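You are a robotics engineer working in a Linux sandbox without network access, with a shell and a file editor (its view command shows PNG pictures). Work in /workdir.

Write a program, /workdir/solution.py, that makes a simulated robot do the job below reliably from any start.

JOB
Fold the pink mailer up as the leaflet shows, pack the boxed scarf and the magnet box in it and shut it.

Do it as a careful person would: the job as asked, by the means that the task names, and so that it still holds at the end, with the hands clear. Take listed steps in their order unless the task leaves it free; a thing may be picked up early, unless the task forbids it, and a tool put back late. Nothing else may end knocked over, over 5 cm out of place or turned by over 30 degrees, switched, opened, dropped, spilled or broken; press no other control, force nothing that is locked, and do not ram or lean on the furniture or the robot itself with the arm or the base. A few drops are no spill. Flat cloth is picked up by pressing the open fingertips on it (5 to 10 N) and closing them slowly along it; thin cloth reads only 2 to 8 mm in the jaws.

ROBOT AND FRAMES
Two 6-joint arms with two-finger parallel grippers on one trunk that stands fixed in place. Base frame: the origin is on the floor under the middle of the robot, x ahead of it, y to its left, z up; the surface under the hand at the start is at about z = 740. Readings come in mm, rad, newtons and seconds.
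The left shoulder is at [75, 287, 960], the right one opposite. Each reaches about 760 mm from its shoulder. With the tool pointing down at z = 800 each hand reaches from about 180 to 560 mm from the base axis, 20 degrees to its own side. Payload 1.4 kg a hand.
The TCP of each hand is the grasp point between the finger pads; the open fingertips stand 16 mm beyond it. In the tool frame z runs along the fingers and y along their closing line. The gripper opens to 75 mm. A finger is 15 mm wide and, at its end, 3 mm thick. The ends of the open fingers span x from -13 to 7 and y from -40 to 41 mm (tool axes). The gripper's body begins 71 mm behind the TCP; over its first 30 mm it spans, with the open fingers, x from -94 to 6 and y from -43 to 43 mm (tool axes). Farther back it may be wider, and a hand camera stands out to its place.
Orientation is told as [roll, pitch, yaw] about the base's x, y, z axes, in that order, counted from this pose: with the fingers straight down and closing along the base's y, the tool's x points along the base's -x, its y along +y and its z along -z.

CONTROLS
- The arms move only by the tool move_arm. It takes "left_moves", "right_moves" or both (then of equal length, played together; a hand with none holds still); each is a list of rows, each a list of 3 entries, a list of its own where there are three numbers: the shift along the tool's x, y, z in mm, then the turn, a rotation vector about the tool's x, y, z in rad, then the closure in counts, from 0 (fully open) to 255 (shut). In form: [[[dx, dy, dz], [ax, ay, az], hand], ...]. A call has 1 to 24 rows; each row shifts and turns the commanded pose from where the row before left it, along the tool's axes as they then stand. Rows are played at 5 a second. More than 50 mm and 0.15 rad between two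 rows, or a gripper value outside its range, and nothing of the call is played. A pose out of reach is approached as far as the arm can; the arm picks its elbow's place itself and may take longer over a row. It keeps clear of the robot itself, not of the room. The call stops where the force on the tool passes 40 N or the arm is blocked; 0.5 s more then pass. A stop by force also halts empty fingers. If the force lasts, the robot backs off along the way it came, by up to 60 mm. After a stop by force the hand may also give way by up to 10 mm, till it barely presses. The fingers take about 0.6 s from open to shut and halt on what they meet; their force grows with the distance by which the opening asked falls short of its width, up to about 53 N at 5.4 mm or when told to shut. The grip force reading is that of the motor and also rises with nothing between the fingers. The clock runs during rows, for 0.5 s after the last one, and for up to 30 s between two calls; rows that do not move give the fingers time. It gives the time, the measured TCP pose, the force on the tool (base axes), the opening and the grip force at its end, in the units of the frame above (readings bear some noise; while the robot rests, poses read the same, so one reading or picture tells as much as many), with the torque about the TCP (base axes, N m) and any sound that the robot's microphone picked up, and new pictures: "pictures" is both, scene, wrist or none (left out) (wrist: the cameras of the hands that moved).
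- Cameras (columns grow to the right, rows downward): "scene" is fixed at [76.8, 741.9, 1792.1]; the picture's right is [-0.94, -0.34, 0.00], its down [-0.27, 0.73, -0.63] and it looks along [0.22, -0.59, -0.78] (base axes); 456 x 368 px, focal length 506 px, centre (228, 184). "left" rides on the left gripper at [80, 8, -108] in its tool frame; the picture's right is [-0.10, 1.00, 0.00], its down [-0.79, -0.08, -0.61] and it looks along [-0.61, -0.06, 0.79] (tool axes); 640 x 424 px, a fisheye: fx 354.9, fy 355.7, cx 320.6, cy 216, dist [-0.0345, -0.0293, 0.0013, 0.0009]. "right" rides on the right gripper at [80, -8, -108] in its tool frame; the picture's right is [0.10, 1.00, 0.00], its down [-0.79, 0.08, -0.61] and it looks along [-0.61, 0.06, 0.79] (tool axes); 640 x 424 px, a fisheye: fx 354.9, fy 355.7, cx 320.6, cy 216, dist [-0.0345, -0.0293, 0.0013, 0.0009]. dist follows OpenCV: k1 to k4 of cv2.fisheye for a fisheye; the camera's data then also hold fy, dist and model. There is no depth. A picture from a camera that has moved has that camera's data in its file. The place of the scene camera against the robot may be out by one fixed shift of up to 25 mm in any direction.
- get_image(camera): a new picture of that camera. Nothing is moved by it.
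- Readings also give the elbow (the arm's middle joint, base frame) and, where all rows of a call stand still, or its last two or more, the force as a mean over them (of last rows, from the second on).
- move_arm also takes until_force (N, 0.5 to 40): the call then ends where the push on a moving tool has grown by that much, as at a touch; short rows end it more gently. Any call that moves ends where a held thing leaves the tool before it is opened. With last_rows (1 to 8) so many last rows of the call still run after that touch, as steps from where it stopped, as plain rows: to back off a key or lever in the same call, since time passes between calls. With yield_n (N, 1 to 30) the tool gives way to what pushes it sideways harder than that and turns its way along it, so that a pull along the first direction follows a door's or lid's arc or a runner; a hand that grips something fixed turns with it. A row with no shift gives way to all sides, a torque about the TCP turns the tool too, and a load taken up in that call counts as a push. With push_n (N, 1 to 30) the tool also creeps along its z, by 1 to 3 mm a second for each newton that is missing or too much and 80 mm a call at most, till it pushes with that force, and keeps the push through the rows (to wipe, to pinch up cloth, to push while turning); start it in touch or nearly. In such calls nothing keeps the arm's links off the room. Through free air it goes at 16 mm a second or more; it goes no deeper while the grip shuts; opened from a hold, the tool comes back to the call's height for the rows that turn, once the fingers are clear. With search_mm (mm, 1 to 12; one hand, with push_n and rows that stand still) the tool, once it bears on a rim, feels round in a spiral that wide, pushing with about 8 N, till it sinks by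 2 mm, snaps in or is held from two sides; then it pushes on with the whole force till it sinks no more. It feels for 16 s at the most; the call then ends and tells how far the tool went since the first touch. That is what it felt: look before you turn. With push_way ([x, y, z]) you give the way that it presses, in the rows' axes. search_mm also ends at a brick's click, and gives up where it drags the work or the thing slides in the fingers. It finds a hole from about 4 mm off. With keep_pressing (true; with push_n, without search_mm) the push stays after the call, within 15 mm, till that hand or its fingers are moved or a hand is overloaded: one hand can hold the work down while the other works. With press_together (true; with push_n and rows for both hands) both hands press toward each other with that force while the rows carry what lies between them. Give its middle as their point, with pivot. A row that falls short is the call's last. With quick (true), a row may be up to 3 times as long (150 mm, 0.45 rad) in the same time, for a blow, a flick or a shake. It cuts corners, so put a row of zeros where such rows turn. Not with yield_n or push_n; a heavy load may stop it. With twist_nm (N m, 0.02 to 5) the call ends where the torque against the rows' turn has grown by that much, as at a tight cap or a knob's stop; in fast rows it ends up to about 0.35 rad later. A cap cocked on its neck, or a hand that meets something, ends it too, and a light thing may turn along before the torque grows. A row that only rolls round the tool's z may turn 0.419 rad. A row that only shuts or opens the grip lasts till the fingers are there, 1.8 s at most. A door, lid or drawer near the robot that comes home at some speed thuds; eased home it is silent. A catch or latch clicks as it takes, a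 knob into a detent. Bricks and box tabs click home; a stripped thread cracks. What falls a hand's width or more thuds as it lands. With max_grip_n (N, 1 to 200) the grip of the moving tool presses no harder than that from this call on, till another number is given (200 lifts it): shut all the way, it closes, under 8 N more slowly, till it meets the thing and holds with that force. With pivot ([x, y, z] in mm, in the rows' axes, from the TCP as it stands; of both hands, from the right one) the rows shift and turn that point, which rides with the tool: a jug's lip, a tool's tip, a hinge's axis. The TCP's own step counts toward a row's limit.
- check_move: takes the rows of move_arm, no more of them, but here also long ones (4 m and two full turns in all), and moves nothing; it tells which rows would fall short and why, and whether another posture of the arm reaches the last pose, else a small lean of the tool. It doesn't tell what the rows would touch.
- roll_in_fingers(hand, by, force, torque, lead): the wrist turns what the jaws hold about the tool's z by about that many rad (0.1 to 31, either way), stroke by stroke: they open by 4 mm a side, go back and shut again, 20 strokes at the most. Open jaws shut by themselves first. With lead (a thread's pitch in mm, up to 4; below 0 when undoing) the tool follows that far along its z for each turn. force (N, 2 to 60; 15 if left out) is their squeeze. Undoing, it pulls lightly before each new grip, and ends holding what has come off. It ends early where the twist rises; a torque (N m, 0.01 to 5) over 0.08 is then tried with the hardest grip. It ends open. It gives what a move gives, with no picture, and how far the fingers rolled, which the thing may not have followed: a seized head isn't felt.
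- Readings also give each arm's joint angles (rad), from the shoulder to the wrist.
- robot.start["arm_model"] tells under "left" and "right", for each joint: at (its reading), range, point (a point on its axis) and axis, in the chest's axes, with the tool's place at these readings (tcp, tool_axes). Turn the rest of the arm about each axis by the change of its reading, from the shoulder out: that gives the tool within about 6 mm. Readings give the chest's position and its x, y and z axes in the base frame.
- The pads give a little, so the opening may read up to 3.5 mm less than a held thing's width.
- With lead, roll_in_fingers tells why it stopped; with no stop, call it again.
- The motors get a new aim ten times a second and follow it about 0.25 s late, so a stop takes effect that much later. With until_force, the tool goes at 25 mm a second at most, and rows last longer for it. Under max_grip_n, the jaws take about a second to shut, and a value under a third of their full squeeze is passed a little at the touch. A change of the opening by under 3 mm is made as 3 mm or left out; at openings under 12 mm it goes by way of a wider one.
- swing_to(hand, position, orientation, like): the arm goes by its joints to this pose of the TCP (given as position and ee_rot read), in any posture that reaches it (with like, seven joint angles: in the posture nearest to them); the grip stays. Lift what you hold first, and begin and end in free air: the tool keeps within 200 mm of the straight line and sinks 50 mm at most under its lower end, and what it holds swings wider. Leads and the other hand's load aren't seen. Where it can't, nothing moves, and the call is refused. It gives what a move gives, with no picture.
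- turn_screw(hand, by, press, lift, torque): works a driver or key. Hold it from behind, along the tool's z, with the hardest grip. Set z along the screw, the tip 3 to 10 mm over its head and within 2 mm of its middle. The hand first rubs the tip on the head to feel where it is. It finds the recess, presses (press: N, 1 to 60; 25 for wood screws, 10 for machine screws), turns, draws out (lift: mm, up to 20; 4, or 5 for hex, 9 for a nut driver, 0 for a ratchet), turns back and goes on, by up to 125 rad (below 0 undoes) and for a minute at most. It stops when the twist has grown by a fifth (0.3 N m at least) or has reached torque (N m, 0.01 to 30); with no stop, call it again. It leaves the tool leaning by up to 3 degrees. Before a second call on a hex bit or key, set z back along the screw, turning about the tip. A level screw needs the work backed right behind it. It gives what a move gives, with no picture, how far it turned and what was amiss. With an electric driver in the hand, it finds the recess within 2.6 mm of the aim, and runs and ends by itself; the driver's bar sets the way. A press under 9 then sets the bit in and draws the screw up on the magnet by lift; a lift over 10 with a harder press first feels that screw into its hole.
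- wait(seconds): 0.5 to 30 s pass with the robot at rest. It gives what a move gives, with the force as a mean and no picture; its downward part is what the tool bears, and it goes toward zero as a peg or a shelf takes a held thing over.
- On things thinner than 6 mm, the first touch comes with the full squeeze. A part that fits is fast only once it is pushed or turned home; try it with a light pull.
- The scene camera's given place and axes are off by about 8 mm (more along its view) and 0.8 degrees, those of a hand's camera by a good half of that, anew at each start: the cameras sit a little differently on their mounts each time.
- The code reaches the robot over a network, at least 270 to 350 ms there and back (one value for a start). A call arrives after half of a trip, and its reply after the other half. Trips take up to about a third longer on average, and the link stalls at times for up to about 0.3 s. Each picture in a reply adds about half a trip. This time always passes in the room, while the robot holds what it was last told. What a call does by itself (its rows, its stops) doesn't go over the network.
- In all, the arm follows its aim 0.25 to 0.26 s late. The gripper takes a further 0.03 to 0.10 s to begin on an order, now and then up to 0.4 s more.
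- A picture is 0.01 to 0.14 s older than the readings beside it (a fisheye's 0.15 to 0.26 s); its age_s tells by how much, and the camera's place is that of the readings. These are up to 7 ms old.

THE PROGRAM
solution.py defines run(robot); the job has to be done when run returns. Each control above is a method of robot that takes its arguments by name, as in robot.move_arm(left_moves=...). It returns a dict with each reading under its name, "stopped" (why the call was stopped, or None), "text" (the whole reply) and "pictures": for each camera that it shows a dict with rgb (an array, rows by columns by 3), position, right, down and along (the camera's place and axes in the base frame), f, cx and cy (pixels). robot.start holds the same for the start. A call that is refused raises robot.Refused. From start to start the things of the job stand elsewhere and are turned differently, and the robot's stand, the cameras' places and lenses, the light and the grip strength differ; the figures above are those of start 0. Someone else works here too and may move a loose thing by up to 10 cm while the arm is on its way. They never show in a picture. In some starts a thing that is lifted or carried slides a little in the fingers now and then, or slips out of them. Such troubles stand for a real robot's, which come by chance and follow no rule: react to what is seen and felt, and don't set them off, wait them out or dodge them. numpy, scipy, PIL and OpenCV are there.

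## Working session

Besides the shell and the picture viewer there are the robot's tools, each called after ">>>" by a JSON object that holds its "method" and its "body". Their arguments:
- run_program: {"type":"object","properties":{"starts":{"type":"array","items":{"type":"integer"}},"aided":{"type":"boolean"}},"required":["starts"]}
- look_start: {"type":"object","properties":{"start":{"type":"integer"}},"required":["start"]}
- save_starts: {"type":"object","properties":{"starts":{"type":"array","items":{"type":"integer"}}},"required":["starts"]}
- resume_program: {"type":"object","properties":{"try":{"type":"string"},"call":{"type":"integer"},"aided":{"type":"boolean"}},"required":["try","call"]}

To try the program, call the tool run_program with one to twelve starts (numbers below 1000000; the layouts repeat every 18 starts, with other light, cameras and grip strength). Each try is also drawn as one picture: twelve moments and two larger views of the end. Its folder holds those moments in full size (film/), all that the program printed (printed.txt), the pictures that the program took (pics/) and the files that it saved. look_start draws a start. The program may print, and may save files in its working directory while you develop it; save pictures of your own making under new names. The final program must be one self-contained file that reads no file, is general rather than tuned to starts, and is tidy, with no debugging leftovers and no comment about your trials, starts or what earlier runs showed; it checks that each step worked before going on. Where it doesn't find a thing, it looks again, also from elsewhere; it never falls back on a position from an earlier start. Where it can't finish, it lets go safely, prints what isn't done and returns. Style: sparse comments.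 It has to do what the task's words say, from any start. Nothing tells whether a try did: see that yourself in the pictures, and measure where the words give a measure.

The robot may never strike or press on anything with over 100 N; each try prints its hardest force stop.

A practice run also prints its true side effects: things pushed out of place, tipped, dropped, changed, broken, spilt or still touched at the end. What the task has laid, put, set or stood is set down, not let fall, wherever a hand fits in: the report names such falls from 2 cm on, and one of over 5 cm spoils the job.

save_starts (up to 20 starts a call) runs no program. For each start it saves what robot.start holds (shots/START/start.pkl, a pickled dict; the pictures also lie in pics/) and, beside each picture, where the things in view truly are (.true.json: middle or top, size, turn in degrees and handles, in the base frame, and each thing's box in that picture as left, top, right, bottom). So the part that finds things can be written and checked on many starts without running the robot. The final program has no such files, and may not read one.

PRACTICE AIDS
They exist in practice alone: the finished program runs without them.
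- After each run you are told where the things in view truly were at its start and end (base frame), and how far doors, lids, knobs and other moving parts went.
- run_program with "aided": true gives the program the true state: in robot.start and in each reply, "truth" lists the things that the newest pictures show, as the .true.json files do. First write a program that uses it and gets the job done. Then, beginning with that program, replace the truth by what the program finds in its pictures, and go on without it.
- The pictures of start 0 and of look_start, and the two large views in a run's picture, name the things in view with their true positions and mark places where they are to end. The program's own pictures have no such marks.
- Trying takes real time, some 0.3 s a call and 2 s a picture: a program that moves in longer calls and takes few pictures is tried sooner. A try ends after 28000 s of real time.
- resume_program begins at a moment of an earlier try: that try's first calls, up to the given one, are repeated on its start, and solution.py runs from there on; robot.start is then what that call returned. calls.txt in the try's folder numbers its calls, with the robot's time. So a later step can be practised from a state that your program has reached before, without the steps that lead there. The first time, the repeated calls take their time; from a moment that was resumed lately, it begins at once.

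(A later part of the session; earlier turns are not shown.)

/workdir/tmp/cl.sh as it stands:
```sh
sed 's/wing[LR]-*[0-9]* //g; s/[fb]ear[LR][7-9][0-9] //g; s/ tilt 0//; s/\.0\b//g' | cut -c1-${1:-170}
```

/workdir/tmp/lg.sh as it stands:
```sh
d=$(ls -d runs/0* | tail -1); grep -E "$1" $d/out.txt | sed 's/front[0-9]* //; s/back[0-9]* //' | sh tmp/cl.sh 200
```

>>> {"method": "run_program", "body": {"starts": [0,2,7,9,10,13], "aided": true}}

```text
start 0: the program ran to its end; ended at 509 s after 254 calls; force stops 4, the hardest at 43 N; side effects: mailer is still touched; mailer front is still touched; mailer right front ear is still touched; picture: runs/036_start0/film.png
truly, at the start (base frame, mm): pink mailer middle [331.0, -80.0, 741.0], turned -90.0 degrees; boxed scarf middle [385.0, 270.0, 749.0], turned -118.0 degrees; pink mailer inside top [335.0, -80.0, 743.0], turned -90.0 degrees; magnet box middle [381.0, -399.0, 748.0], turned -89.0 degrees; pink mailer right front ear middle [248.0, -189.0, 741.0], turned to -0.0 degrees (shut 90.0, open 0.0); pink mailer left front ear middle [248.0, 29.0, 741.0], turned to -0.0 degrees (shut 90.0, open 0.0); pink mailer right outer wall middle [331.0, -199.0, 741.0], turned to -0.0 degrees (shut 90.0, open 0.0); pink mailer right wall top middle [331.0, -233.0, 741.0], turned to 0.0 degrees (shut 90.0, open 0.0); pink mailer left wall top middle [331.0, 73.0, 741.0], turned to 0.0 degrees (shut 90.0, open 0.0); pink mailer left outer wall middle [331.0, 39.0, 741.0], turned to -0.0 degrees (shut 90.0, open 0.0); pink mailer left inner wall middle [331.0, 106.0, 741.0], turned to 0.0 degrees (shut 90.0, open 0.0); pink mailer front wall middle [247.0, -80.0, 741.0], turned to 0.0 degrees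 (shut 90.0, open 0.0); pink mailer right inner wall middle [331.0, -266.0, 741.0], turned to 0.0 degrees (shut 90.0, open 0.0); pink mailer right back ear middle [414.0, -189.0, 741.0], turned to 0.0 degrees (shut 90.0, open 0.0); pink mailer back wall middle [416.0, -80.0, 741.0], turned to -0.0 degrees (shut 90.0, open 0.0); pink mailer left back ear middle [414.0, 29.0, 741.0], turned to 0.0 degrees (shut 90.0, open 0.0)
truly, at the end (base frame, mm): pink mailer middle [411.0, -84.0, 741.0], turned -84.0 degrees; boxed scarf middle [385.0, 270.0, 749.0], turned -118.0 degrees; pink mailer inside top [415.0, -83.0, 743.0], turned -84.0 degrees; pink mailer right back ear middle [453.0, -165.0, 773.0], turned to 90.1 degrees (shut 90.0, open 0.0); pink mailer left front ear middle [373.0, -1.0, 770.0], turned to 86.8 degrees (shut 90.0, open 0.0); pink mailer right inner wall middle [423.0, -201.0, 750.0], turned to 76.9 degrees (shut 90.0, open 0.0); pink mailer right outer wall middle [423.0, -202.0, 742.0], turned to 0.1 degrees (shut 90.0, open 0.0); pink mailer right front ear middle [391.0, -171.0, 769.0], turned to 90.1 degrees (shut 90.0, open 0.0); pink mailer left back ear middle [435.0, 4.0, 773.0], turned to 89.9 degrees (shut 90.0, open 0.0); pink mailer front wall middle [359.0, -89.0, 772.0], turned to 92.6 degrees (shut 90.0, open 0.0); pink mailer left outer wall middle [399.0, 35.0, 742.0], turned to 0.1 degrees (shut 90.0, open 0.0); pink mailer right wall top middle [426.0, -232.0, 745.0], turned to 98.7 degrees (shut 90.0, open 0.0); pink mailer back wall middle [468.0, -78.0, 772.0], turned to 84.6 degrees (shut 90.0, open 0.0); pink mailer right lid wing middle [485.0, -176.0, 855.0], turned to 1.3 degrees (shut 90.0, open 0.0); pink mailer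 left wall top middle [395.0, 68.0, 742.0], turned to -0.1 degrees (shut 90.0, open 0.0); pink mailer lid middle [475.0, -77.0, 855.0], turned to 0.6 degrees (shut 90.0, open 0.0)
truly, parts that move: pink mailer right front ear turns from 90 (shut) to 0 (open) degrees: -0 at the start, -42.2 to 143.3 on the way, 90.1 at the end; pink mailer left front ear turns from 90 (shut) to 0 (open) degrees: -0 at the start, -32.5 to 151.7 on the way, 86.8 at the end; pink mailer right outer wall turns from 90 (shut) to 0 (open) degrees: -0 at the start, -0.1 to 19.8 on the way, 0.1 at the end; pink mailer right wall top turns from 90 (shut) to 0 (open) degrees: 0 at the start, 0 to 154.2 on the way, 98.7 at the end; pink mailer left wall top turns from 90 (shut) to 0 (open) degrees: 0 at the start, -0.1 to 0 on the way, -0.1 at the end; pink mailer left outer wall turns from 90 (shut) to 0 (open) degrees: -0 at the start, -0 to 2.6 on the way, 0.1 at the end; pink mailer left inner wall turns from 90 (shut) to 0 (open) degrees: 0 at the start, 0 to 0 on the way, -0 at the end; pink mailer front wall turns from 90 (shut) to 0 (open) degrees: 0 at the start, 0 to 150.3 on the way, 92.6 at the end
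ide1(j): j.roll_side(j.worker().other)
                    ~~~~~~~~~~~^^^^^^^^^^^^^^^^^^
  File "solution.py", line 1049, in roll_side
    self.latch(arm)
    ~~~~~~~~~~^^^^^
  File "solution.py", line 1068, in latch
    raise Trouble('a side did not latch')
<run_path>.Trouble: a side did not latch

start 2: the program ran to its end; ended at 456 s after 234 calls; force stops 0; side effects: mailer is still touched; mailer right side is still touched; mailer right inner is still touched; mailer front is still touched; mailer left front ear is still touched; picture: runs/036_start2/film.png
truly, at the start (base frame, mm): pink mailer middle [381.0, -30.0, 741.0], turned -90.0 degrees; boxed scarf middle [441.0, 331.0, 749.0], turned -101.0 degrees; pink mailer inside top [385.0, -30.0, 743.0], turned -90.0 degrees; magnet box middle [411.0, -353.0, 748.0], turned -110.0 degrees; pink mailer right front ear middle [298.0, -139.0, 741.0], turned to -0.0 degrees (shut 90.0, open 0.0); pink mailer left front ear middle [298.0, 79.0, 741.0], turned to -0.0 degrees (shut 90.0, open 0.0); pink mailer left wall top middle [381.0, 123.0, 741.0], turned to 0.0 degrees (shut 90.0, open 0.0); pink mailer left inner wall middle [381.0, 156.0, 741.0], turned to 0.0 degrees (shut 90.0, open 0.0); pink mailer left outer wall middle [381.0, 89.0, 741.0], turned to -0.0 degrees (shut 90.0, open 0.0); pink mailer right outer wall middle [381.0, -149.0, 741.0], turned to -0.0 degrees (shut 90.0, open 0.0); pink mailer right wall top middle [381.0, -183.0, 741.0], turned to 0.0 degrees (shut 90.0, open 0.0); pink mailer right inner wall middle [381.0, -216.0, 741.0], turned to 0.0 degrees (shut 90.0, open 0.0); pink mailer front wall middle [297.0, -30.0, 741.0], turned to 0.0 degrees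 (shut 90.0, open 0.0); pink mailer left back ear middle [464.0, 79.0, 741.0], turned to 0.0 degrees (shut 90.0, open 0.0); pink mailer right back ear middle [464.0, -139.0, 741.0], turned to 0.0 degrees (shut 90.0, open 0.0); pink mailer back wall middle [466.0, -30.0, 741.0], turned to -0.0 degrees (shut 90.0, open 0.0)
truly, at the end (base frame, mm): pink mailer middle [444.0, -32.0, 742.0], turned -77.0 degrees; boxed scarf middle [441.0, 331.0, 749.0], turned -101.0 degrees; pink mailer inside top [448.0, -31.0, 744.0], turned -77.0 degrees; magnet box middle [411.0, -353.0, 748.0], turned -110.0 degrees; pink mailer right outer wall middle [462.0, -118.0, 773.0], turned to 90.4 degrees (shut 90.0, open 0.0); pink mailer right inner wall middle [461.0, -112.0, 777.0], turned to 119.3 degrees (shut 90.0, open 0.0); pink mailer right back ear middle [491.0, -108.0, 772.0], turned to 90.0 degrees (shut 90.0, open 0.0); pink mailer left front ear middle [389.0, 54.0, 772.0], turned to 63.2 degrees (shut 90.0, open 0.0); pink mailer left back ear middle [454.0, 62.0, 772.0], turned to 79.1 degrees (shut 90.0, open 0.0); pink mailer left outer wall middle [418.0, 84.0, 743.0], turned to 0.8 degrees (shut 90.0, open 0.0); pink mailer front wall middle [389.0, -44.0, 771.0], turned to 86.2 degrees (shut 90.0, open 0.0); pink mailer back wall middle [496.0, -20.0, 774.0], turned to 89.4 degrees (shut 90.0, open 0.0); pink mailer left wall top middle [410.0, 117.0, 743.0], turned to -0.2 degrees (shut 90.0, open 0.0); pink mailer right lid wing middle [517.0, -118.0, 857.0], turned to -0.6 degrees (shut 90.0, open 0.0); pink mailer left lid wing middle [473.0, 76.0, 857.0], turned to 1.1 degrees (shut 90.0, open 0.0); pink mailer lid middle [495.0, -21.0, 857.0], turned to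 0.6 degrees (shut 90.0, open 0.0)
truly, parts that move: pink mailer right front ear turns from 90 (shut) to 0 (open) degrees: -0 at the start, -46.2 to 147.5 on the way, 90 at the end; pink mailer left front ear turns from 90 (shut) to 0 (open) degrees: -0 at the start, -35.1 to 141.2 on the way, 63.2 at the end; pink mailer left wall top turns from 90 (shut) to 0 (open) degrees: 0 at the start, -0.2 to 0 on the way, -0.2 at the end; pink mailer left inner wall turns from 90 (shut) to 0 (open) degrees: 0 at the start, 0 to 0 on the way, -0 at the end; pink mailer left outer wall turns from 90 (shut) to 0 (open) degrees: -0 at the start, -0.1 to 2.2 on the way, 0.8 at the end; pink mailer right outer wall turns from 90 (shut) to 0 (open) degrees: -0 at the start, -0 to 90.4 on the way, 90.4 at the end; pink mailer right wall top turns from 90 (shut) to 0 (open) degrees: 0 at the start, 0 to 70.9 on the way, 60.2 at the end; pink mailer right inner wall turns from 90 (shut) to 0 (open) degrees: 0 at the start, -1.1 to 119.3 on the way, 119.3 at the end
ide1(j): j.roll_side(j.worker().other)
                    ~~~~~~~~~~~^^^^^^^^^^^^^^^^^^
  File "solution.py", line 1049, in roll_side
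    self.latch(arm)
    ~~~~~~~~~~^^^^^
  File "solution.py", line 1068, in latch
    raise Trouble('a side did not latch')
<run_path>.Trouble: a side did not latch

start 7: the program ran to its end; ended at 570 s after 292 calls; force stops 2, the hardest at 46 N; side effects: mailer right side is still touched; mailer right inner is still touched; mailer front is still touched; picture: runs/036_start7/film.png
truly, at the start (base frame, mm): pink mailer middle [381.0, -130.0, 741.0], turned -90.0 degrees; boxed scarf middle [431.0, 229.0, 749.0], turned -64.0 degrees; pink mailer inside top [385.0, -130.0, 743.0], turned -90.0 degrees; magnet box middle [430.0, -450.0, 748.0], turned -90.0 degrees; pink mailer left front ear middle [298.0, -21.0, 741.0], turned to -0.0 degrees (shut 90.0, open 0.0); pink mailer right inner wall middle [381.0, -316.0, 741.0], turned to 0.0 degrees (shut 90.0, open 0.0); pink mailer right wall top middle [381.0, -283.0, 741.0], turned to 0.0 degrees (shut 90.0, open 0.0); pink mailer right outer wall middle [381.0, -249.0, 741.0], turned to -0.0 degrees (shut 90.0, open 0.0); pink mailer right front ear middle [298.0, -239.0, 741.0], turned to -0.0 degrees (shut 90.0, open 0.0); pink mailer left wall top middle [381.0, 23.0, 741.0], turned to 0.0 degrees (shut 90.0, open 0.0); pink mailer left inner wall middle [381.0, 56.0, 741.0], turned to 0.0 degrees (shut 90.0, open 0.0); pink mailer left outer wall middle [381.0, -11.0, 741.0], turned to -0.0 degrees (shut 90.0, open 0.0); pink mailer right back ear middle [464.0, -239.0, 741.0], turned to 0.0 degrees (shut 90.0, open 0.0); pink mailer front wall middle [297.0, -130.0, 741.0], turned to 0.0 degrees (shut 90.0, open 0.0); pink mailer left back ear middle [464.0, -21.0,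 741.0], turned to 0.0 degrees (shut 90.0, open 0.0); pink mailer back wall middle [466.0, -130.0, 741.0], turned to -0.0 degrees (shut 90.0, open 0.0)
truly, at the end (base frame, mm): pink mailer middle [425.0, -138.0, 743.0], turned -91.0 degrees; boxed scarf middle [431.0, 229.0, 749.0], turned -64.0 degrees; pink mailer inside top [429.0, -138.0, 744.0], turned -91.0 degrees; magnet box middle [430.0, -450.0, 748.0], turned -90.0 degrees; pink mailer right outer wall middle [423.0, -226.0, 773.0], turned to 89.8 degrees (shut 90.0, open 0.0); pink mailer right inner wall middle [423.0, -220.0, 773.0], turned to 91.7 degrees (shut 90.0, open 0.0); pink mailer right front ear middle [392.0, -222.0, 771.0], turned to 89.5 degrees (shut 90.0, open 0.0); pink mailer right back ear middle [454.0, -223.0, 773.0], turned to 89.5 degrees (shut 90.0, open 0.0); pink mailer right wall top middle [423.0, -223.0, 803.0], turned to 88.8 degrees (shut 90.0, open 0.0); pink mailer left inner wall middle [429.0, 49.0, 742.0], turned to 0.5 degrees (shut 90.0, open 0.0); pink mailer front wall middle [370.0, -137.0, 772.0], turned to 88.8 degrees (shut 90.0, open 0.0); pink mailer back wall middle [480.0, -139.0, 774.0], turned to 88.3 degrees (shut 90.0, open 0.0); pink mailer right lid wing middle [478.0, -239.0, 857.0], turned to 1.2 degrees (shut 90.0, open 0.0); pink mailer left wall top middle [428.0, 15.0, 743.0], turned to 0.2 degrees (shut 90.0, open 0.0); pink mailer left lid wing middle [484.0, -40.0, 858.0], turned to -4.0 degrees (shut 90.0, open 0.0); pink mailer left outer wall middle [428.0, -19.0, 743.0], turned to -1.3 degrees (shut 90.0, open 0.0)
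truly, parts that move: pink mailer left front ear turns from 90 (shut) to 0 (open) degrees: -0 at the start, -33.7 to 143.2 on the way, 75.7 at the end; pink mailer right inner wall turns from 90 (shut) to 0 (open) degrees: 0 at the start, -0.9 to 107.6 on the way, 91.7 at the end; pink mailer right wall top turns from 90 (shut) to 0 (open) degrees: 0 at the start, 0 to 99.3 on the way, 88.8 at the end; pink mailer right outer wall turns from 90 (shut) to 0 (open) degrees: -0 at the start, -0 to 90.4 on the way, 89.8 at the end; pink mailer right front ear turns from 90 (shut) to 0 (open) degrees: -0 at the start, -42.7 to 155.8 on the way, 89.5 at the end; pink mailer left wall top turns from 90 (shut) to 0 (open) degrees: 0 at the start, -0.1 to 0.3 on the way, 0.2 at the end; pink mailer left inner wall turns from 90 (shut) to 0 (open) degrees: 0 at the start, 0 to 0.6 on the way, 0.5 at the end; pink mailer left outer wall turns from 90 (shut) to 0 (open) degrees: -0 at the start, -1.4 to 1.9 on the way, -1.3 at the end
, in s_side2
    def s_side2(j): w = j.worker(); j.unhold(w); j.roll_side(w)
                                                 ~~~~~~~~~~~^^^
  File "solution.py", line 1042, in roll_side
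    raise Trouble('a side would not lift off the table')
<run_path>.Trouble: a side would not lift off the table

start 9: the program ran to its end; ended at 565 s after 286 calls; force stops 4, the hardest at 48 N; side effects: mailer right back ear is still touched; mailer left side is still touched; mailer left inner is still touched; mailer right front ear is still touched; mailer left roll is still touched; picture: runs/036_start9/film.png
truly, at the start (base frame, mm): pink mailer middle [381.0, 70.0, 741.0], turned -90.0 degrees; boxed scarf middle [460.0, 415.0, 749.0], turned -60.0 degrees; pink mailer inside top [385.0, 70.0, 743.0], turned -90.0 degrees; magnet box middle [408.0, -241.0, 748.0], turned -82.0 degrees; pink mailer left front ear middle [298.0, 179.0, 741.0], turned to -0.0 degrees (shut 90.0, open 0.0); pink mailer right front ear middle [298.0, -39.0, 741.0], turned to -0.0 degrees (shut 90.0, open 0.0); pink mailer left outer wall middle [381.0, 189.0, 741.0], turned to -0.0 degrees (shut 90.0, open 0.0); pink mailer left wall top middle [381.0, 223.0, 741.0], turned to 0.0 degrees (shut 90.0, open 0.0); pink mailer front wall middle [297.0, 70.0, 741.0], turned to 0.0 degrees (shut 90.0, open 0.0); pink mailer right outer wall middle [381.0, -49.0, 741.0], turned to -0.0 degrees (shut 90.0, open 0.0); pink mailer right wall top middle [381.0, -83.0, 741.0], turned to 0.0 degrees (shut 90.0, open 0.0); pink mailer left inner wall middle [381.0, 256.0, 741.0], turned to 0.0 degrees (shut 90.0, open 0.0); pink mailer right inner wall middle [381.0, -116.0, 741.0], turned to 0.0 degrees (shut 90.0, open 0.0); pink mailer left back ear middle [464.0, 179.0, 741.0], turned to 0.0 degrees (shut 90.0, open 0.0); pink mailer right back ear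 middle [464.0, -39.0, 741.0], turned to 0.0 degrees (shut 90.0, open 0.0); pink mailer back wall middle [466.0, 70.0, 741.0], turned to -0.0 degrees (shut 90.0, open 0.0)
truly, at the end (base frame, mm): pink mailer middle [435.0, 88.0, 742.0], turned -99.0 degrees; boxed scarf middle [460.0, 415.0, 749.0], turned -60.0 degrees; magnet box middle [408.0, -241.0, 748.0], turned -82.0 degrees; pink mailer left inner wall middle [448.0, 169.0, 773.0], turned to 90.5 degrees (shut 90.0, open 0.0); pink mailer left outer wall middle [449.0, 175.0, 773.0], turned to 89.6 degrees (shut 90.0, open 0.0); pink mailer right back ear middle [451.0, 0.0, 772.0], turned to 91.3 degrees (shut 90.0, open 0.0); pink mailer left back ear middle [478.0, 167.0, 773.0], turned to 89.5 degrees (shut 90.0, open 0.0); pink mailer left wall top middle [448.0, 172.0, 803.0], turned to 89.9 degrees (shut 90.0, open 0.0); pink mailer left front ear middle [419.0, 177.0, 770.0], turned to 89.5 degrees (shut 90.0, open 0.0); pink mailer right front ear middle [391.0, 8.0, 770.0], turned to 87.8 degrees (shut 90.0, open 0.0); pink mailer right outer wall middle [415.0, -30.0, 743.0], turned to 0.9 degrees (shut 90.0, open 0.0); pink mailer right wall top middle [410.0, -61.0, 746.0], turned to 58.4 degrees (shut 90.0, open 0.0); pink mailer right inner wall middle [407.0, -76.0, 776.0], turned to 4.5 degrees (shut 90.0, open 0.0); pink mailer back wall middle [488.0, 79.0, 774.0], turned to 88.9 degrees (shut 90.0, open 0.0); pink mailer left lid wing middle [503.0, 177.0, 857.0], turned to 1.2 degrees (shut 90.0, open 0.0); pink mailer right lid wing middle [471.0, -19.0, 857.0], turned to 0.9 degrees (shut 90.0, open 0.0)
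truly, parts that move: pink mailer left front ear turns from 90 (shut) to 0 (open) degrees: -0 at the start, -42.5 to 150.4 on the way, 89.5 at the end; pink mailer right front ear turns from 90 (shut) to 0 (open) degrees: -0 at the start, -32.7 to 151.4 on the way, 87.8 at the end; pink mailer left outer wall turns from 90 (shut) to 0 (open) degrees: -0 at the start, -0 to 90.4 on the way, 89.6 at the end; pink mailer left wall top turns from 90 (shut) to 0 (open) degrees: 0 at the start, 0 to 98.3 on the way, 89.9 at the end; pink mailer front wall turns from 90 (shut) to 0 (open) degrees: 0 at the start, 0 to 150.4 on the way, 88.3 at the end; pink mailer right outer wall turns from 90 (shut) to 0 (open) degrees: -0 at the start, -2.3 to 12.7 on the way, 0.9 at the end; pink mailer right wall top turns from 90 (shut) to 0 (open) degrees: 0 at the start, -0.2 to 71 on the way, 58.4 at the end; pink mailer left inner wall turns from 90 (shut) to 0 (open) degrees: 0 at the start, -0.8 to 109.6 on the way, 90.5 at the end
nhold(w); j.roll_side(w)
                                                 ~~~~~~~~~~~^^^
  File "solution.py", line 1049, in roll_side
    self.latch(arm)
    ~~~~~~~~~~^^^^^
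  File "solution.py", line 1068, in latch
    raise Trouble('a side did not latch')
<run_path>.Trouble: a side did not latch

start 10: the program ran to its end; ended at 542 s after 284 calls; force stops 1, the hardest at 47 N; side effects: mailer right side is still touched; mailer right inner is still touched; mailer right roll is still touched; picture: runs/036_start10/film.png
truly, at the start (base frame, mm): pink mailer middle [431.0, -130.0, 741.0], turned -90.0 degrees; boxed scarf middle [496.0, 217.0, 749.0], turned -116.0 degrees; pink mailer inside top [435.0, -130.0, 743.0], turned -90.0 degrees; magnet box middle [499.0, -458.0, 748.0], turned -87.0 degrees; pink mailer right inner wall middle [431.0, -316.0, 741.0], turned to 0.0 degrees (shut 90.0, open 0.0); pink mailer right front ear middle [348.0, -239.0, 741.0], turned to -0.0 degrees (shut 90.0, open 0.0); pink mailer right wall top middle [431.0, -283.0, 741.0], turned to 0.0 degrees (shut 90.0, open 0.0); pink mailer right outer wall middle [431.0, -249.0, 741.0], turned to -0.0 degrees (shut 90.0, open 0.0)
truly, at the end (base frame, mm): pink mailer middle [432.0, -139.0, 744.0], turned -84.0 degrees; boxed scarf middle [496.0, 217.0, 749.0], turned -116.0 degrees; pink mailer inside top [435.0, -139.0, 746.0], turned -84.0 degrees; magnet box middle [499.0, -458.0, 748.0], turned -87.0 degrees; pink mailer right inner wall middle [438.0, -221.0, 775.0], turned to 89.6 degrees (shut 90.0, open 0.0); pink mailer right outer wall middle [439.0, -227.0, 775.0], turned to 90.1 degrees (shut 90.0, open 0.0); pink mailer right back ear middle [469.0, -221.0, 775.0], turned to 89.6 degrees (shut 90.0, open 0.0); pink mailer right wall top middle [437.0, -224.0, 805.0], turned to 90.9 degrees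 (shut 90.0, open 0.0); pink mailer right front ear middle [408.0, -227.0, 772.0], turned to 89.6 degrees (shut 90.0, open 0.0); pink mailer back wall middle [484.0, -134.0, 778.0], turned to 89.0 degrees (shut 90.0, open 0.0); pink mailer right lid wing middle [490.0, -234.0, 861.0], turned to 1.2 degrees (shut 90.0, open 0.0); pink mailer left inner wall middle [414.0, 46.0, 744.0], turned to -0.1 degrees (shut 90.0, open 0.0); pink mailer front wall middle [376.0, -145.0, 772.0], turned to 89.7 degrees (shut 90.0, open 0.0); pink mailer left wall top middle [417.0, 13.0, 744.0], turned to -0.3 degrees (shut 90.0, open 0.0); pink mailer left lid wing middle [478.0, -36.0, 861.0], turned to -18.3 degrees (shut 90.0, open 0.0); pink mailer left outer wall middle [420.0, -21.0, 744.0], turned to 0.0 degrees (shut 90.0, open 0.0)
truly, parts that move: pink mailer right inner wall turns from 90 (shut) to 0 (open) degrees: 0 at the start, -1 to 110.4 on the way, 89.6 at the end; pink mailer right front ear turns from 90 (shut) to 0 (open) degrees: -0 at the start, -42.8 to 166.2 on the way, 89.6 at the end; pink mailer right wall top turns from 90 (shut) to 0 (open) degrees: 0 at the start, 0 to 98.9 on the way, 90.9 at the end; pink mailer right outer wall turns from 90 (shut) to 0 (open) degrees: -0 at the start, -0 to 90.4 on the way, 90.1 at the end; pink mailer left outer wall turns from 90 (shut) to 0 (open) degrees: -0 at the start, -0.1 to 1.7 on the way, 0 at the end; pink mailer left wall top turns from 90 (shut) to 0 (open) degrees: 0 at the start, -0.5 to 0 on the way, -0.3 at the end; pink mailer left inner wall turns from 90 (shut) to 0 (open) degrees: 0 at the start, -0.1 to 0.1 on the way, -0.1 at the end; pink mailer left front ear turns from 90 (shut) to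 0 (open) degrees: -0 at the start, -33.7 to 145 on the way, 67.4 at the end
, in s_side2
    def s_side2(j): w = j.worker(); j.unhold(w); j.roll_side(w)
                                                 ~~~~~~~~~~~^^^
  File "solution.py", line 1042, in roll_side
    raise Trouble('a side would not lift off the table')
<run_path>.Trouble: a side would not lift off the table

start 13: the program ran to its end; ended at 571 s after 300 calls; force stops 0; side effects: mailer is still touched; mailer back is still touched; mailer left back ear is still touched; mailer front is still touched; mailer left front ear is still touched; picture: runs/036_start13/film.png
truly, at the start (base frame, mm): pink mailer middle [481.0, 20.0, 741.0], turned -90.0 degrees; boxed scarf middle [505.0, 341.0, 749.0], turned -107.0 degrees; pink mailer inside top [485.0, 20.0, 743.0], turned -90.0 degrees; magnet box middle [543.0, -303.0, 748.0], turned -86.0 degrees; pink mailer left inner wall middle [481.0, 206.0, 741.0], turned to 0.0 degrees (shut 90.0, open 0.0); pink mailer left front ear middle [398.0, 129.0, 741.0], turned to -0.0 degrees (shut 90.0, open 0.0); pink mailer right inner wall middle [481.0, -166.0, 741.0], turned to 0.0 degrees (shut 90.0, open 0.0)
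truly, at the end (base frame, mm): pink mailer middle [413.0, 18.0, 741.0], turned -88.0 degrees; boxed scarf middle [505.0, 341.0, 749.0], turned -107.0 degrees; magnet box middle [543.0, -303.0, 748.0], turned -86.0 degrees; pink mailer left back ear middle [447.0, 106.0, 775.0], turned to 85.8 degrees (shut 90.0, open 0.0); pink mailer right front ear middle [385.0, -71.0, 770.0], turned to 82.6 degrees (shut 90.0, open 0.0); pink mailer left inner wall middle [409.0, 136.0, 747.0], turned to 84.8 degrees (shut 90.0, open 0.0); pink mailer left outer wall middle [409.0, 137.0, 742.0], turned to 0.6 degrees (shut 90.0, open 0.0); pink mailer right back ear middle [452.0, -67.0, 775.0], turned to 86.6 degrees (shut 90.0, open 0.0); pink mailer front wall middle [359.0, 16.0, 772.0], turned to 91.2 degrees (shut 90.0, open 0.0); pink mailer right outer wall middle [416.0, -101.0, 742.0], turned to 0.2 degrees (shut 90.0, open 0.0); pink mailer left front ear middle [381.0, 102.0, 770.0], turned to 90.1 degrees (shut 90.0, open 0.0); pink mailer left wall top middle [408.0, 167.0, 746.0], turned to 98.0 degrees (shut 90.0, open 0.0); pink mailer back wall middle [473.0, 20.0, 771.0], turned to 77.6 degrees (shut 90.0, open 0.0); pink mailer left lid wing middle [487.0, 120.0, 853.0], turned to 1.2 degrees (shut 90.0, open 0.0); pink mailer right wall top middle [417.0, -135.0, 742.0], turned to -0.0 degrees (shut 90.0, open 0.0); pink mailer lid middle [491.0, 20.0, 852.0], turned to 0.3 degrees (shut 90.0, open 0.0)
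truly, parts that move: pink mailer left inner wall turns from 90 (shut) to 0 (open) degrees: 0 at the start, -1.6 to 84.9 on the way, 84.8 at the end; pink mailer left front ear turns from 90 (shut) to 0 (open) degrees: -0 at the start, -43.9 to 132.8 on the way, 90.1 at the end; pink mailer right inner wall turns from 90 (shut) to 0 (open) degrees: 0 at the start, 0 to 0.1 on the way, 0 at the end; pink mailer left outer wall turns from 90 (shut) to 0 (open) degrees: -0 at the start, -0.4 to 17.4 on the way, 0.6 at the end; pink mailer left wall top turns from 90 (shut) to 0 (open) degrees: 0 at the start, -0.3 to 152.8 on the way, 98 at the end; pink mailer right outer wall turns from 90 (shut) to 0 (open) degrees: -0 at the start, -0.2 to 0.3 on the way, 0.2 at the end; pink mailer right wall top turns from 90 (shut) to 0 (open) degrees: 0 at the start, 0 to 0 on the way, -0 at the end; pink mailer right front ear turns from 90 (shut) to 0 (open) degrees: -0 at the start, -34.6 to 145.7 on the way, 82.6 at the end
ide1(j): j.roll_side(j.worker().other)
                    ~~~~~~~~~~~^^^^^^^^^^^^^^^^^^
  File "solution.py", line 1049, in roll_side
    self.latch(arm)
    ~~~~~~~~~~^^^^^
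  File "solution.py", line 1068, in latch
    raise Trouble('a side did not latch')
<run_path>.Trouble: a side did not latch
```

```bash
cd /workdir; for s in 0 2 13; do echo "######## $s"; sed -n '/=== s_nudge/,$p' runs/036_start$s/out.txt | grep -v -e '^  File' -e '^    [a-z~^]' | sed 's/front[0-9]* //; s/back[0-9]* //' | sh tmp/cl.sh 190 | head -32; done
```

```text
######## 0
=== s_nudge call 220 t 441 bearL90
 222 r look 118/161 tip [ -3.7 195.1  19.8] moved [0.7 2.  0.3] M [407, -83] 5
 225 r down tip [  1.5 193.1   5.7] o 55.4 g 0.1 F [-3.4, 0.5, 12.7] M [407, -83] 5
 226 r preloaded tip [  2.  184.2   3.9] o 56.2 g 2.7 F [-0.6, -6.5, 4.7] M [407, -84] 5
 228 r pried tip [  3.4 146.1  82.7] o 55.8 g 0.3 F [0.4, -2, -3.6] outerR15 topR38 innerR14 M [408, -84] 5
 230 r look 106/170 tip [  7.1 198.9  90. ] moved [-1.6 -1.1 -0.9] topR14 M [408, -84] 5
 232 r look 164/230 tip [ -1.6 228.1  18.2] moved [ 2.4 -1.4  3.7] topR14 M [408, -84] 5
 235 r roll tip [ 14.9 108.7  69.4] o 64.3 g 0.4 F [-2.1, -3, 3.4] outerR20 topR79 innerR6 M [410, -82] 6
 236 r roll tip [23.2 84.8 22.7] o 30.1 g 0.5 F [-2.6, -2.3, 3.6] topR153 innerR8 M [410, -82] 6
 237 r roll tip [29.6 81.2 28.4] o 13.4 g 3.7 F [-2.6, 3.2, 1.3] topR153 innerR7 M [410, -82] 6
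 238 r landed 49.3 tip [31.8 80.8 27.9] o 13.5 g 3.4 F [3.8, 5.1, 0] topR154 innerR7 M [410, -82] 6
 239 r pressed 51.3 tip [34.2 81.  25.7] o 13.9 g 5.9 F [-3, 2.8, 12.1] topR154 innerR7 M [410, -82] 6
 240 r pinched tip [35.3 80.4 26.9] o 2.5 g 27.4 F [-1.4, 2.6, 10.9] topR112 innerR54 M [410, -82] 6
 242 r eased 16 53.6 tip [34.4 80.3 13. ] o 12.9 g 2.5 F [-0.2, 1.7, 15.3] topR116 innerR61 M [410, -83] 6
 243 r pressed 53.8 tip [35.5 80.7 12.6] o 12.8 g 1.1 F [-7, 0.4, 20.1] topR116 innerR61 M [410, -83] 6
 244 r pinched tip [36.  80.6 13. ] o 2.6 g 27.2 F [-2.6, 0.9, 13.3] topR98 innerR80 M [411, -83] 6
 246 r eased 19 55.2 tip [36.6 78.4 13.4] o 12.1 g 0.1 F [-1.1, 5.3, 15.3] topR98 innerR79 M [411, -83] 6
 247 r pressed 55.6 tip [38.1 77.8 14.1] o 12.2 g 0 F [-4.5, 2.2, 21.5] topR98 innerR79 M [411, -83] 6
 248 r pinched tip [37.6 81.5 13.4] o 2.6 g 27.5 F [-4.3, 2.3, 23.2] topR96 innerR81 M [411, -83] 6
 250 r eased 22 56.8 tip [37.  79.1 14.3] o 12.3 g 0.1 F [-3.5, 1.5, 23.8] topR98 innerR78 M [411, -83] 6
 251 r pressed 56 tip [38.3 78.8 14.1] o 12.4 g 0.1 F [-9.5, 0, 27.3] topR98 innerR78 M [411, -83] 6
 252 r pinched tip [37.7 82.3 12.2] o 2.6 g 27.3 F [-4.3, 1.9, 26.8] topR97 innerR79 M [411, -84] 6
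 254 r eased 22 57.4 tip [39.1 78.5 15.6] o 12.2 g 0 F [-3.9, -0.2, 22.4] topR99 innerR77 M [411, -84] 6
Trace(most recent call last):
                    ~~~~~~~~~~~^^^^^^^^^^^^^^^^^^
<run_path>.Trouble: a side did not latch
######## 2
=== s_nudge call 199 t 391 back90
 201 r look 110/152 tip [ -2.2 197.4  20.5] moved [0.3 1.6 0.4] M [424, -36] 6
 204 r down tip [ -0.2 192.4   5.4] o 55.4 g 0 F [-0.5, 0.1, 14.5] M [424, -37] 6
 205 r preloaded tip [  0.2 184.2   3.8] o 56 g 2.9 F [-4.4, -7, 5.2] M [424, -37] 6
 207 r pried tip [  1.7 146.   82. ] o 55.6 g 0.9 F [1, -2.9, -3.1] outerR15 topR38 innerR15 M [425, -37] 6
 209 r look 72/192 tip [  0.5 200.7  88.1] moved [-0.7 -0.8 -0.6] outerR15 topR14 M [425, -37] 6
 211 r look 172/248 tip [-15.7 229.9  21.4] moved [ 2.  -1.4  3.1] topR14 M [425, -37] 6
 214 r roll tip [ 17.3 104.   75.5] o 64.4 g 0.1 F [-1.9, -3.1, 4.2] outerR63 topR67 innerR11 M [427, -35] 7
 215 r roll tip [49.5 61.7 52. ] o 34.6 g 27.8 F [-12.1, -10.2, 21.3] fearL60 outerR90 topR56 innerR59 bearR127 lid-6 M [442, -31] 15
 216 r roll tip [37.8 76.2 36.8] o 14.8 g 18.5 F [2.4, -1.2, 5.2] fearL61 outerR90 topR71 innerR102 lid-6 M [442, -31] 15
   ! 217 stopped in row 5 (right hand): the held thing left the tool; the commanded pose is now the measured one
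 218 r landed 49 tip [30.  78.9 26.7] o 13.1 g 1.9 F [0.1, 0, 4] fearL60 outerR90 topR69 innerR109 lid-6 M [443, -31] 13
 219 r pressed 50.2 tip [26.4 78.7 16.8] o 13.1 g 2 F [0.2, 0.4, 12.4] fearL64 outerR90 topR69 innerR109 lid-6 M [443, -31] 13
 220 r pinched tip [26.7 79.2 16.8] o 11 g 25.7 F [1.5, 1.6, 12.9] fearL64 outerR90 topR68 innerR112 lid-6 M [443, -31] 13
 222 r eased 16 52.7 tip [30.  78.2 18.2] o 13.9 g 0.1 F [-0.1, -2.2, 10.3] fearL64 outerR90 topR66 innerR113 lid-6 M [443, -31] 13
 223 r pressed 53.4 tip [33.2 77.6 18.2] o 13.7 g 0.2 F [-4.1, -3.3, 16] fearL60 outerR90 topR68 innerR112 lid-6 M [443, -31] 13
 224 r pinched tip [33.3 77.4 18.1] o 11.7 g 23.9 F [-2.8, -2.8, 14.6] fearL60 outerR90 topR68 innerR112 lid-6 M [443, -31] 13
 226 r eased 19 54.3 tip [31.3 77.8 14.2] o 11.7 g 23.8 F [-2.8, -2.8, 28.8] fearL60 outerR90 topR60 innerR119 lid-6 M [443, -32] 13
 227 r pressed 54.4 tip [33.3 76.9 19.4] o 11.5 g 22.7 F [-1, -1.7, 11.9] fearL59 outerR90 topR61 innerR119 lid-6 M [443, -32] 13
 228 r pinched tip [33.2 76.8 19.3] o 11.3 g 25.8 F [0, -1.7, 12.6] fearL59 outerR90 topR61 innerR118 lid-6 M [443, -32] 13
 230 r eased 22 55 tip [30.  79.1 15.1] o 11.3 g 26.3 F [-1.5, -1.1, 27] fearL64 outerR90 topR60 innerR119 lid-6 M [443, -32] 13 tilt 1
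 231 r pressed 54.7 tip [33.4 78.  19.2] o 11.3 g 25.3 F [-0.5, -2, 13.9] fearL59 outerR90 topR60 innerR119 lid-6 M [443, -32] 13
 232 r pinched tip [33.4 78.  19.2] o 11.3 g 26 F [0.1, -1.3, 14.8] fearL59 outerR90 topR60 innerR119 lid-6 M [444, -32] 13
 234 r eased 22 55 tip [30.7 78.9 15.9] o 11.3 g 26.4 F [-2.5, -2.3, 27.7] fearL63 outerR90 topR60 innerR119 lid-6 M [444, -32] 13 tilt 1
Trace(most recent call last):
                    ~~~~~~~~~~~^^^^^^^^^^^^^^^^^^
<run_path>.Trouble: a side did not latch
######## 13
=== s_nudge call 246 t 467 wingR-20
 248 l look 90/115 tip [  0.9 203.7  16.4] moved [0.9 5.2 0.5] M [408, 15] 2
 251 l down tip [  1.  193.6   7.1] o 55.9 g 0 F [1.4, -1, 4.8] M [408, 15] 2
 252 l preloaded tip [  0.6 182.8   6.3] o 56.4 g 2.9 F [-3.8, 6.9, 1.8] M [408, 15] 2
 254 l pried tip [  4.5 139.8  91.1] o 55.9 g 0 F [1.9, 1.1, -3.8] M [408, 15] 2
 256 l look 86/124 tip [  3.4 202.2  87.4] moved [-1.5 -0.8 -3.9] M [408, 15] 2
 258 l look 83/107 tip [  9.3 195.4  26.4] moved [2.7 1.7 3.3] M [408, 15] 2
 261 l down tip [  1.5 190.8   6.5] o 55.7 g 0 F [0.4, -0.6, 10.5] M [408, 15] 2
 262 l preloaded tip [  1.3 182.8   3.7] o 56.6 g 2.7 F [-4.9, 9.2, 5.7] M [408, 15] 2
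 264 l pried tip [  5.4 134.8  86.8] o 55.9 g 0 F [0.4, 0.6, -4] innerL-2 topL2 M [409, 15] 2
 266 l look 94/138 tip [  9.2 199.4  89.2] moved [-1.8 -2.  -3.6] innerL-2 topL2 M [409, 15] 2
 268 l look 102/130 tip [  8.7 195.6  24.4] moved [2.3 1.3 3.3] innerL-2 topL2 M [409, 15] 2
 271 l down tip [  1.7 191.9   6.5] o 55.7 g 0 F [2.6, 0.1, 7.3] innerL-2 topL2 M [409, 15] 2
 272 l preloaded tip [  1.2 183.8   4.4] o 56.4 g 2.5 F [-6.6, 7.2, 6.9] innerL-2 topL2 M [409, 15] 2
 274 l pried tip [  2.1 145.8  86.1] o 56.2 g 0.8 F [0.8, 2.5, -3.3] innerL14 outerL17 topL34 M [409, 15] 2
 276 l look 90/124 tip [  7.1 198.7  89.3] moved [-2.1 -1.7 -3.5] outerL2 topL11 M [409, 15] 2
 278 l look 78/128 tip [ -4.6 223.4  20.8] moved [ 1.8 -4.8  6.8] outerL2 topL11 M [409, 15] 2
 281 l roll tip [ 15.6 112.5  71.6] o 64.3 g 0.7 F [-3.5, 3.1, 3.1] innerL4 outerL12 topL70 M [411, 14] 1
 282 l roll tip [24.9 79.7 27.4] o 30.2 g 0.5 F [-2.4, 1.5, 3.7] innerL8 topL149 M [411, 14] 1
 283 l roll tip [29.3 76.2 32.7] o 15.4 g 10.3 F [-2.7, -6.6, 8.9] innerL4 topL153 M [412, 14] 1
 284 l landed 48.4 tip [29.5 75.7 32.9] o 14.9 g 8 F [-1.3, -5.7, 8.1] innerL4 topL153 M [412, 14] 1
 285 l pressed 49.6 tip [29.8 74.9 31.8] o 14.9 g 8.9 F [-4, -3.9, 12.7] innerL4 topL153 M [412, 14] 1
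 286 l pinched tip [33.2 71.2 35.4] o 3.1 g 26.5 F [-2.7, -7, 11.1] innerL12 topL146 M [413, 15] 1
 288 l eased 16 52 tip [33.8 73.  28.6] o 13.7 g 6.8 F [-4, -3.6, 16.2] innerL9 topL151 M [413, 15] 1
 289 l pressed 52.1 tip [34.8 72.5 27.9] o 13.7 g 6.6 F [-6.8, -1.4, 18.6] innerL9 topL152 M [413, 15] 1
 290 l pinched tip [36.9 72.  30. ] o 2.6 g 28.2 F [-3.8, -4.8, 16.5] innerL45 topL118 M [413, 16] 1
 292 l eased 19 52.9 tip [33.1 74.  15.2] o 13.2 g 1.8 F [0.8, -2.8, 11.1] innerL68 topL110 M [413, 16] 1
 293 l pressed 53.7 tip [36.6 73.   9.1] o 13.2 g 0.9 F [-1, 0.2, 21.9] innerL66 topL116 M [413, 16] 1
 294 l pinched tip [36.9 73.5  9.3] o 2.9 g 28.2 F [5.2, -5.3, 15.9] innerL84 topL98 M [413, 17] 1
 296 l eased 22 55.8 tip [39.  70.4  9.7] o 12.7 g 0.1 F [4.4, -3.1, 20.4] innerL83 topL99 M [413, 17] 1
 297 l pressed 55.2 tip [40.2 70.8  8.6] o 12.7 g 0 F [-0.4, -0.4, 20.4] innerL79 topL103 M [413, 18] 1
 298 l pinched tip [40.7 74.1  8.1] o 2.6 g 27.7 F [3.3, -3.6, 17.2] innerL83 topL100 M [413, 18] 2
```

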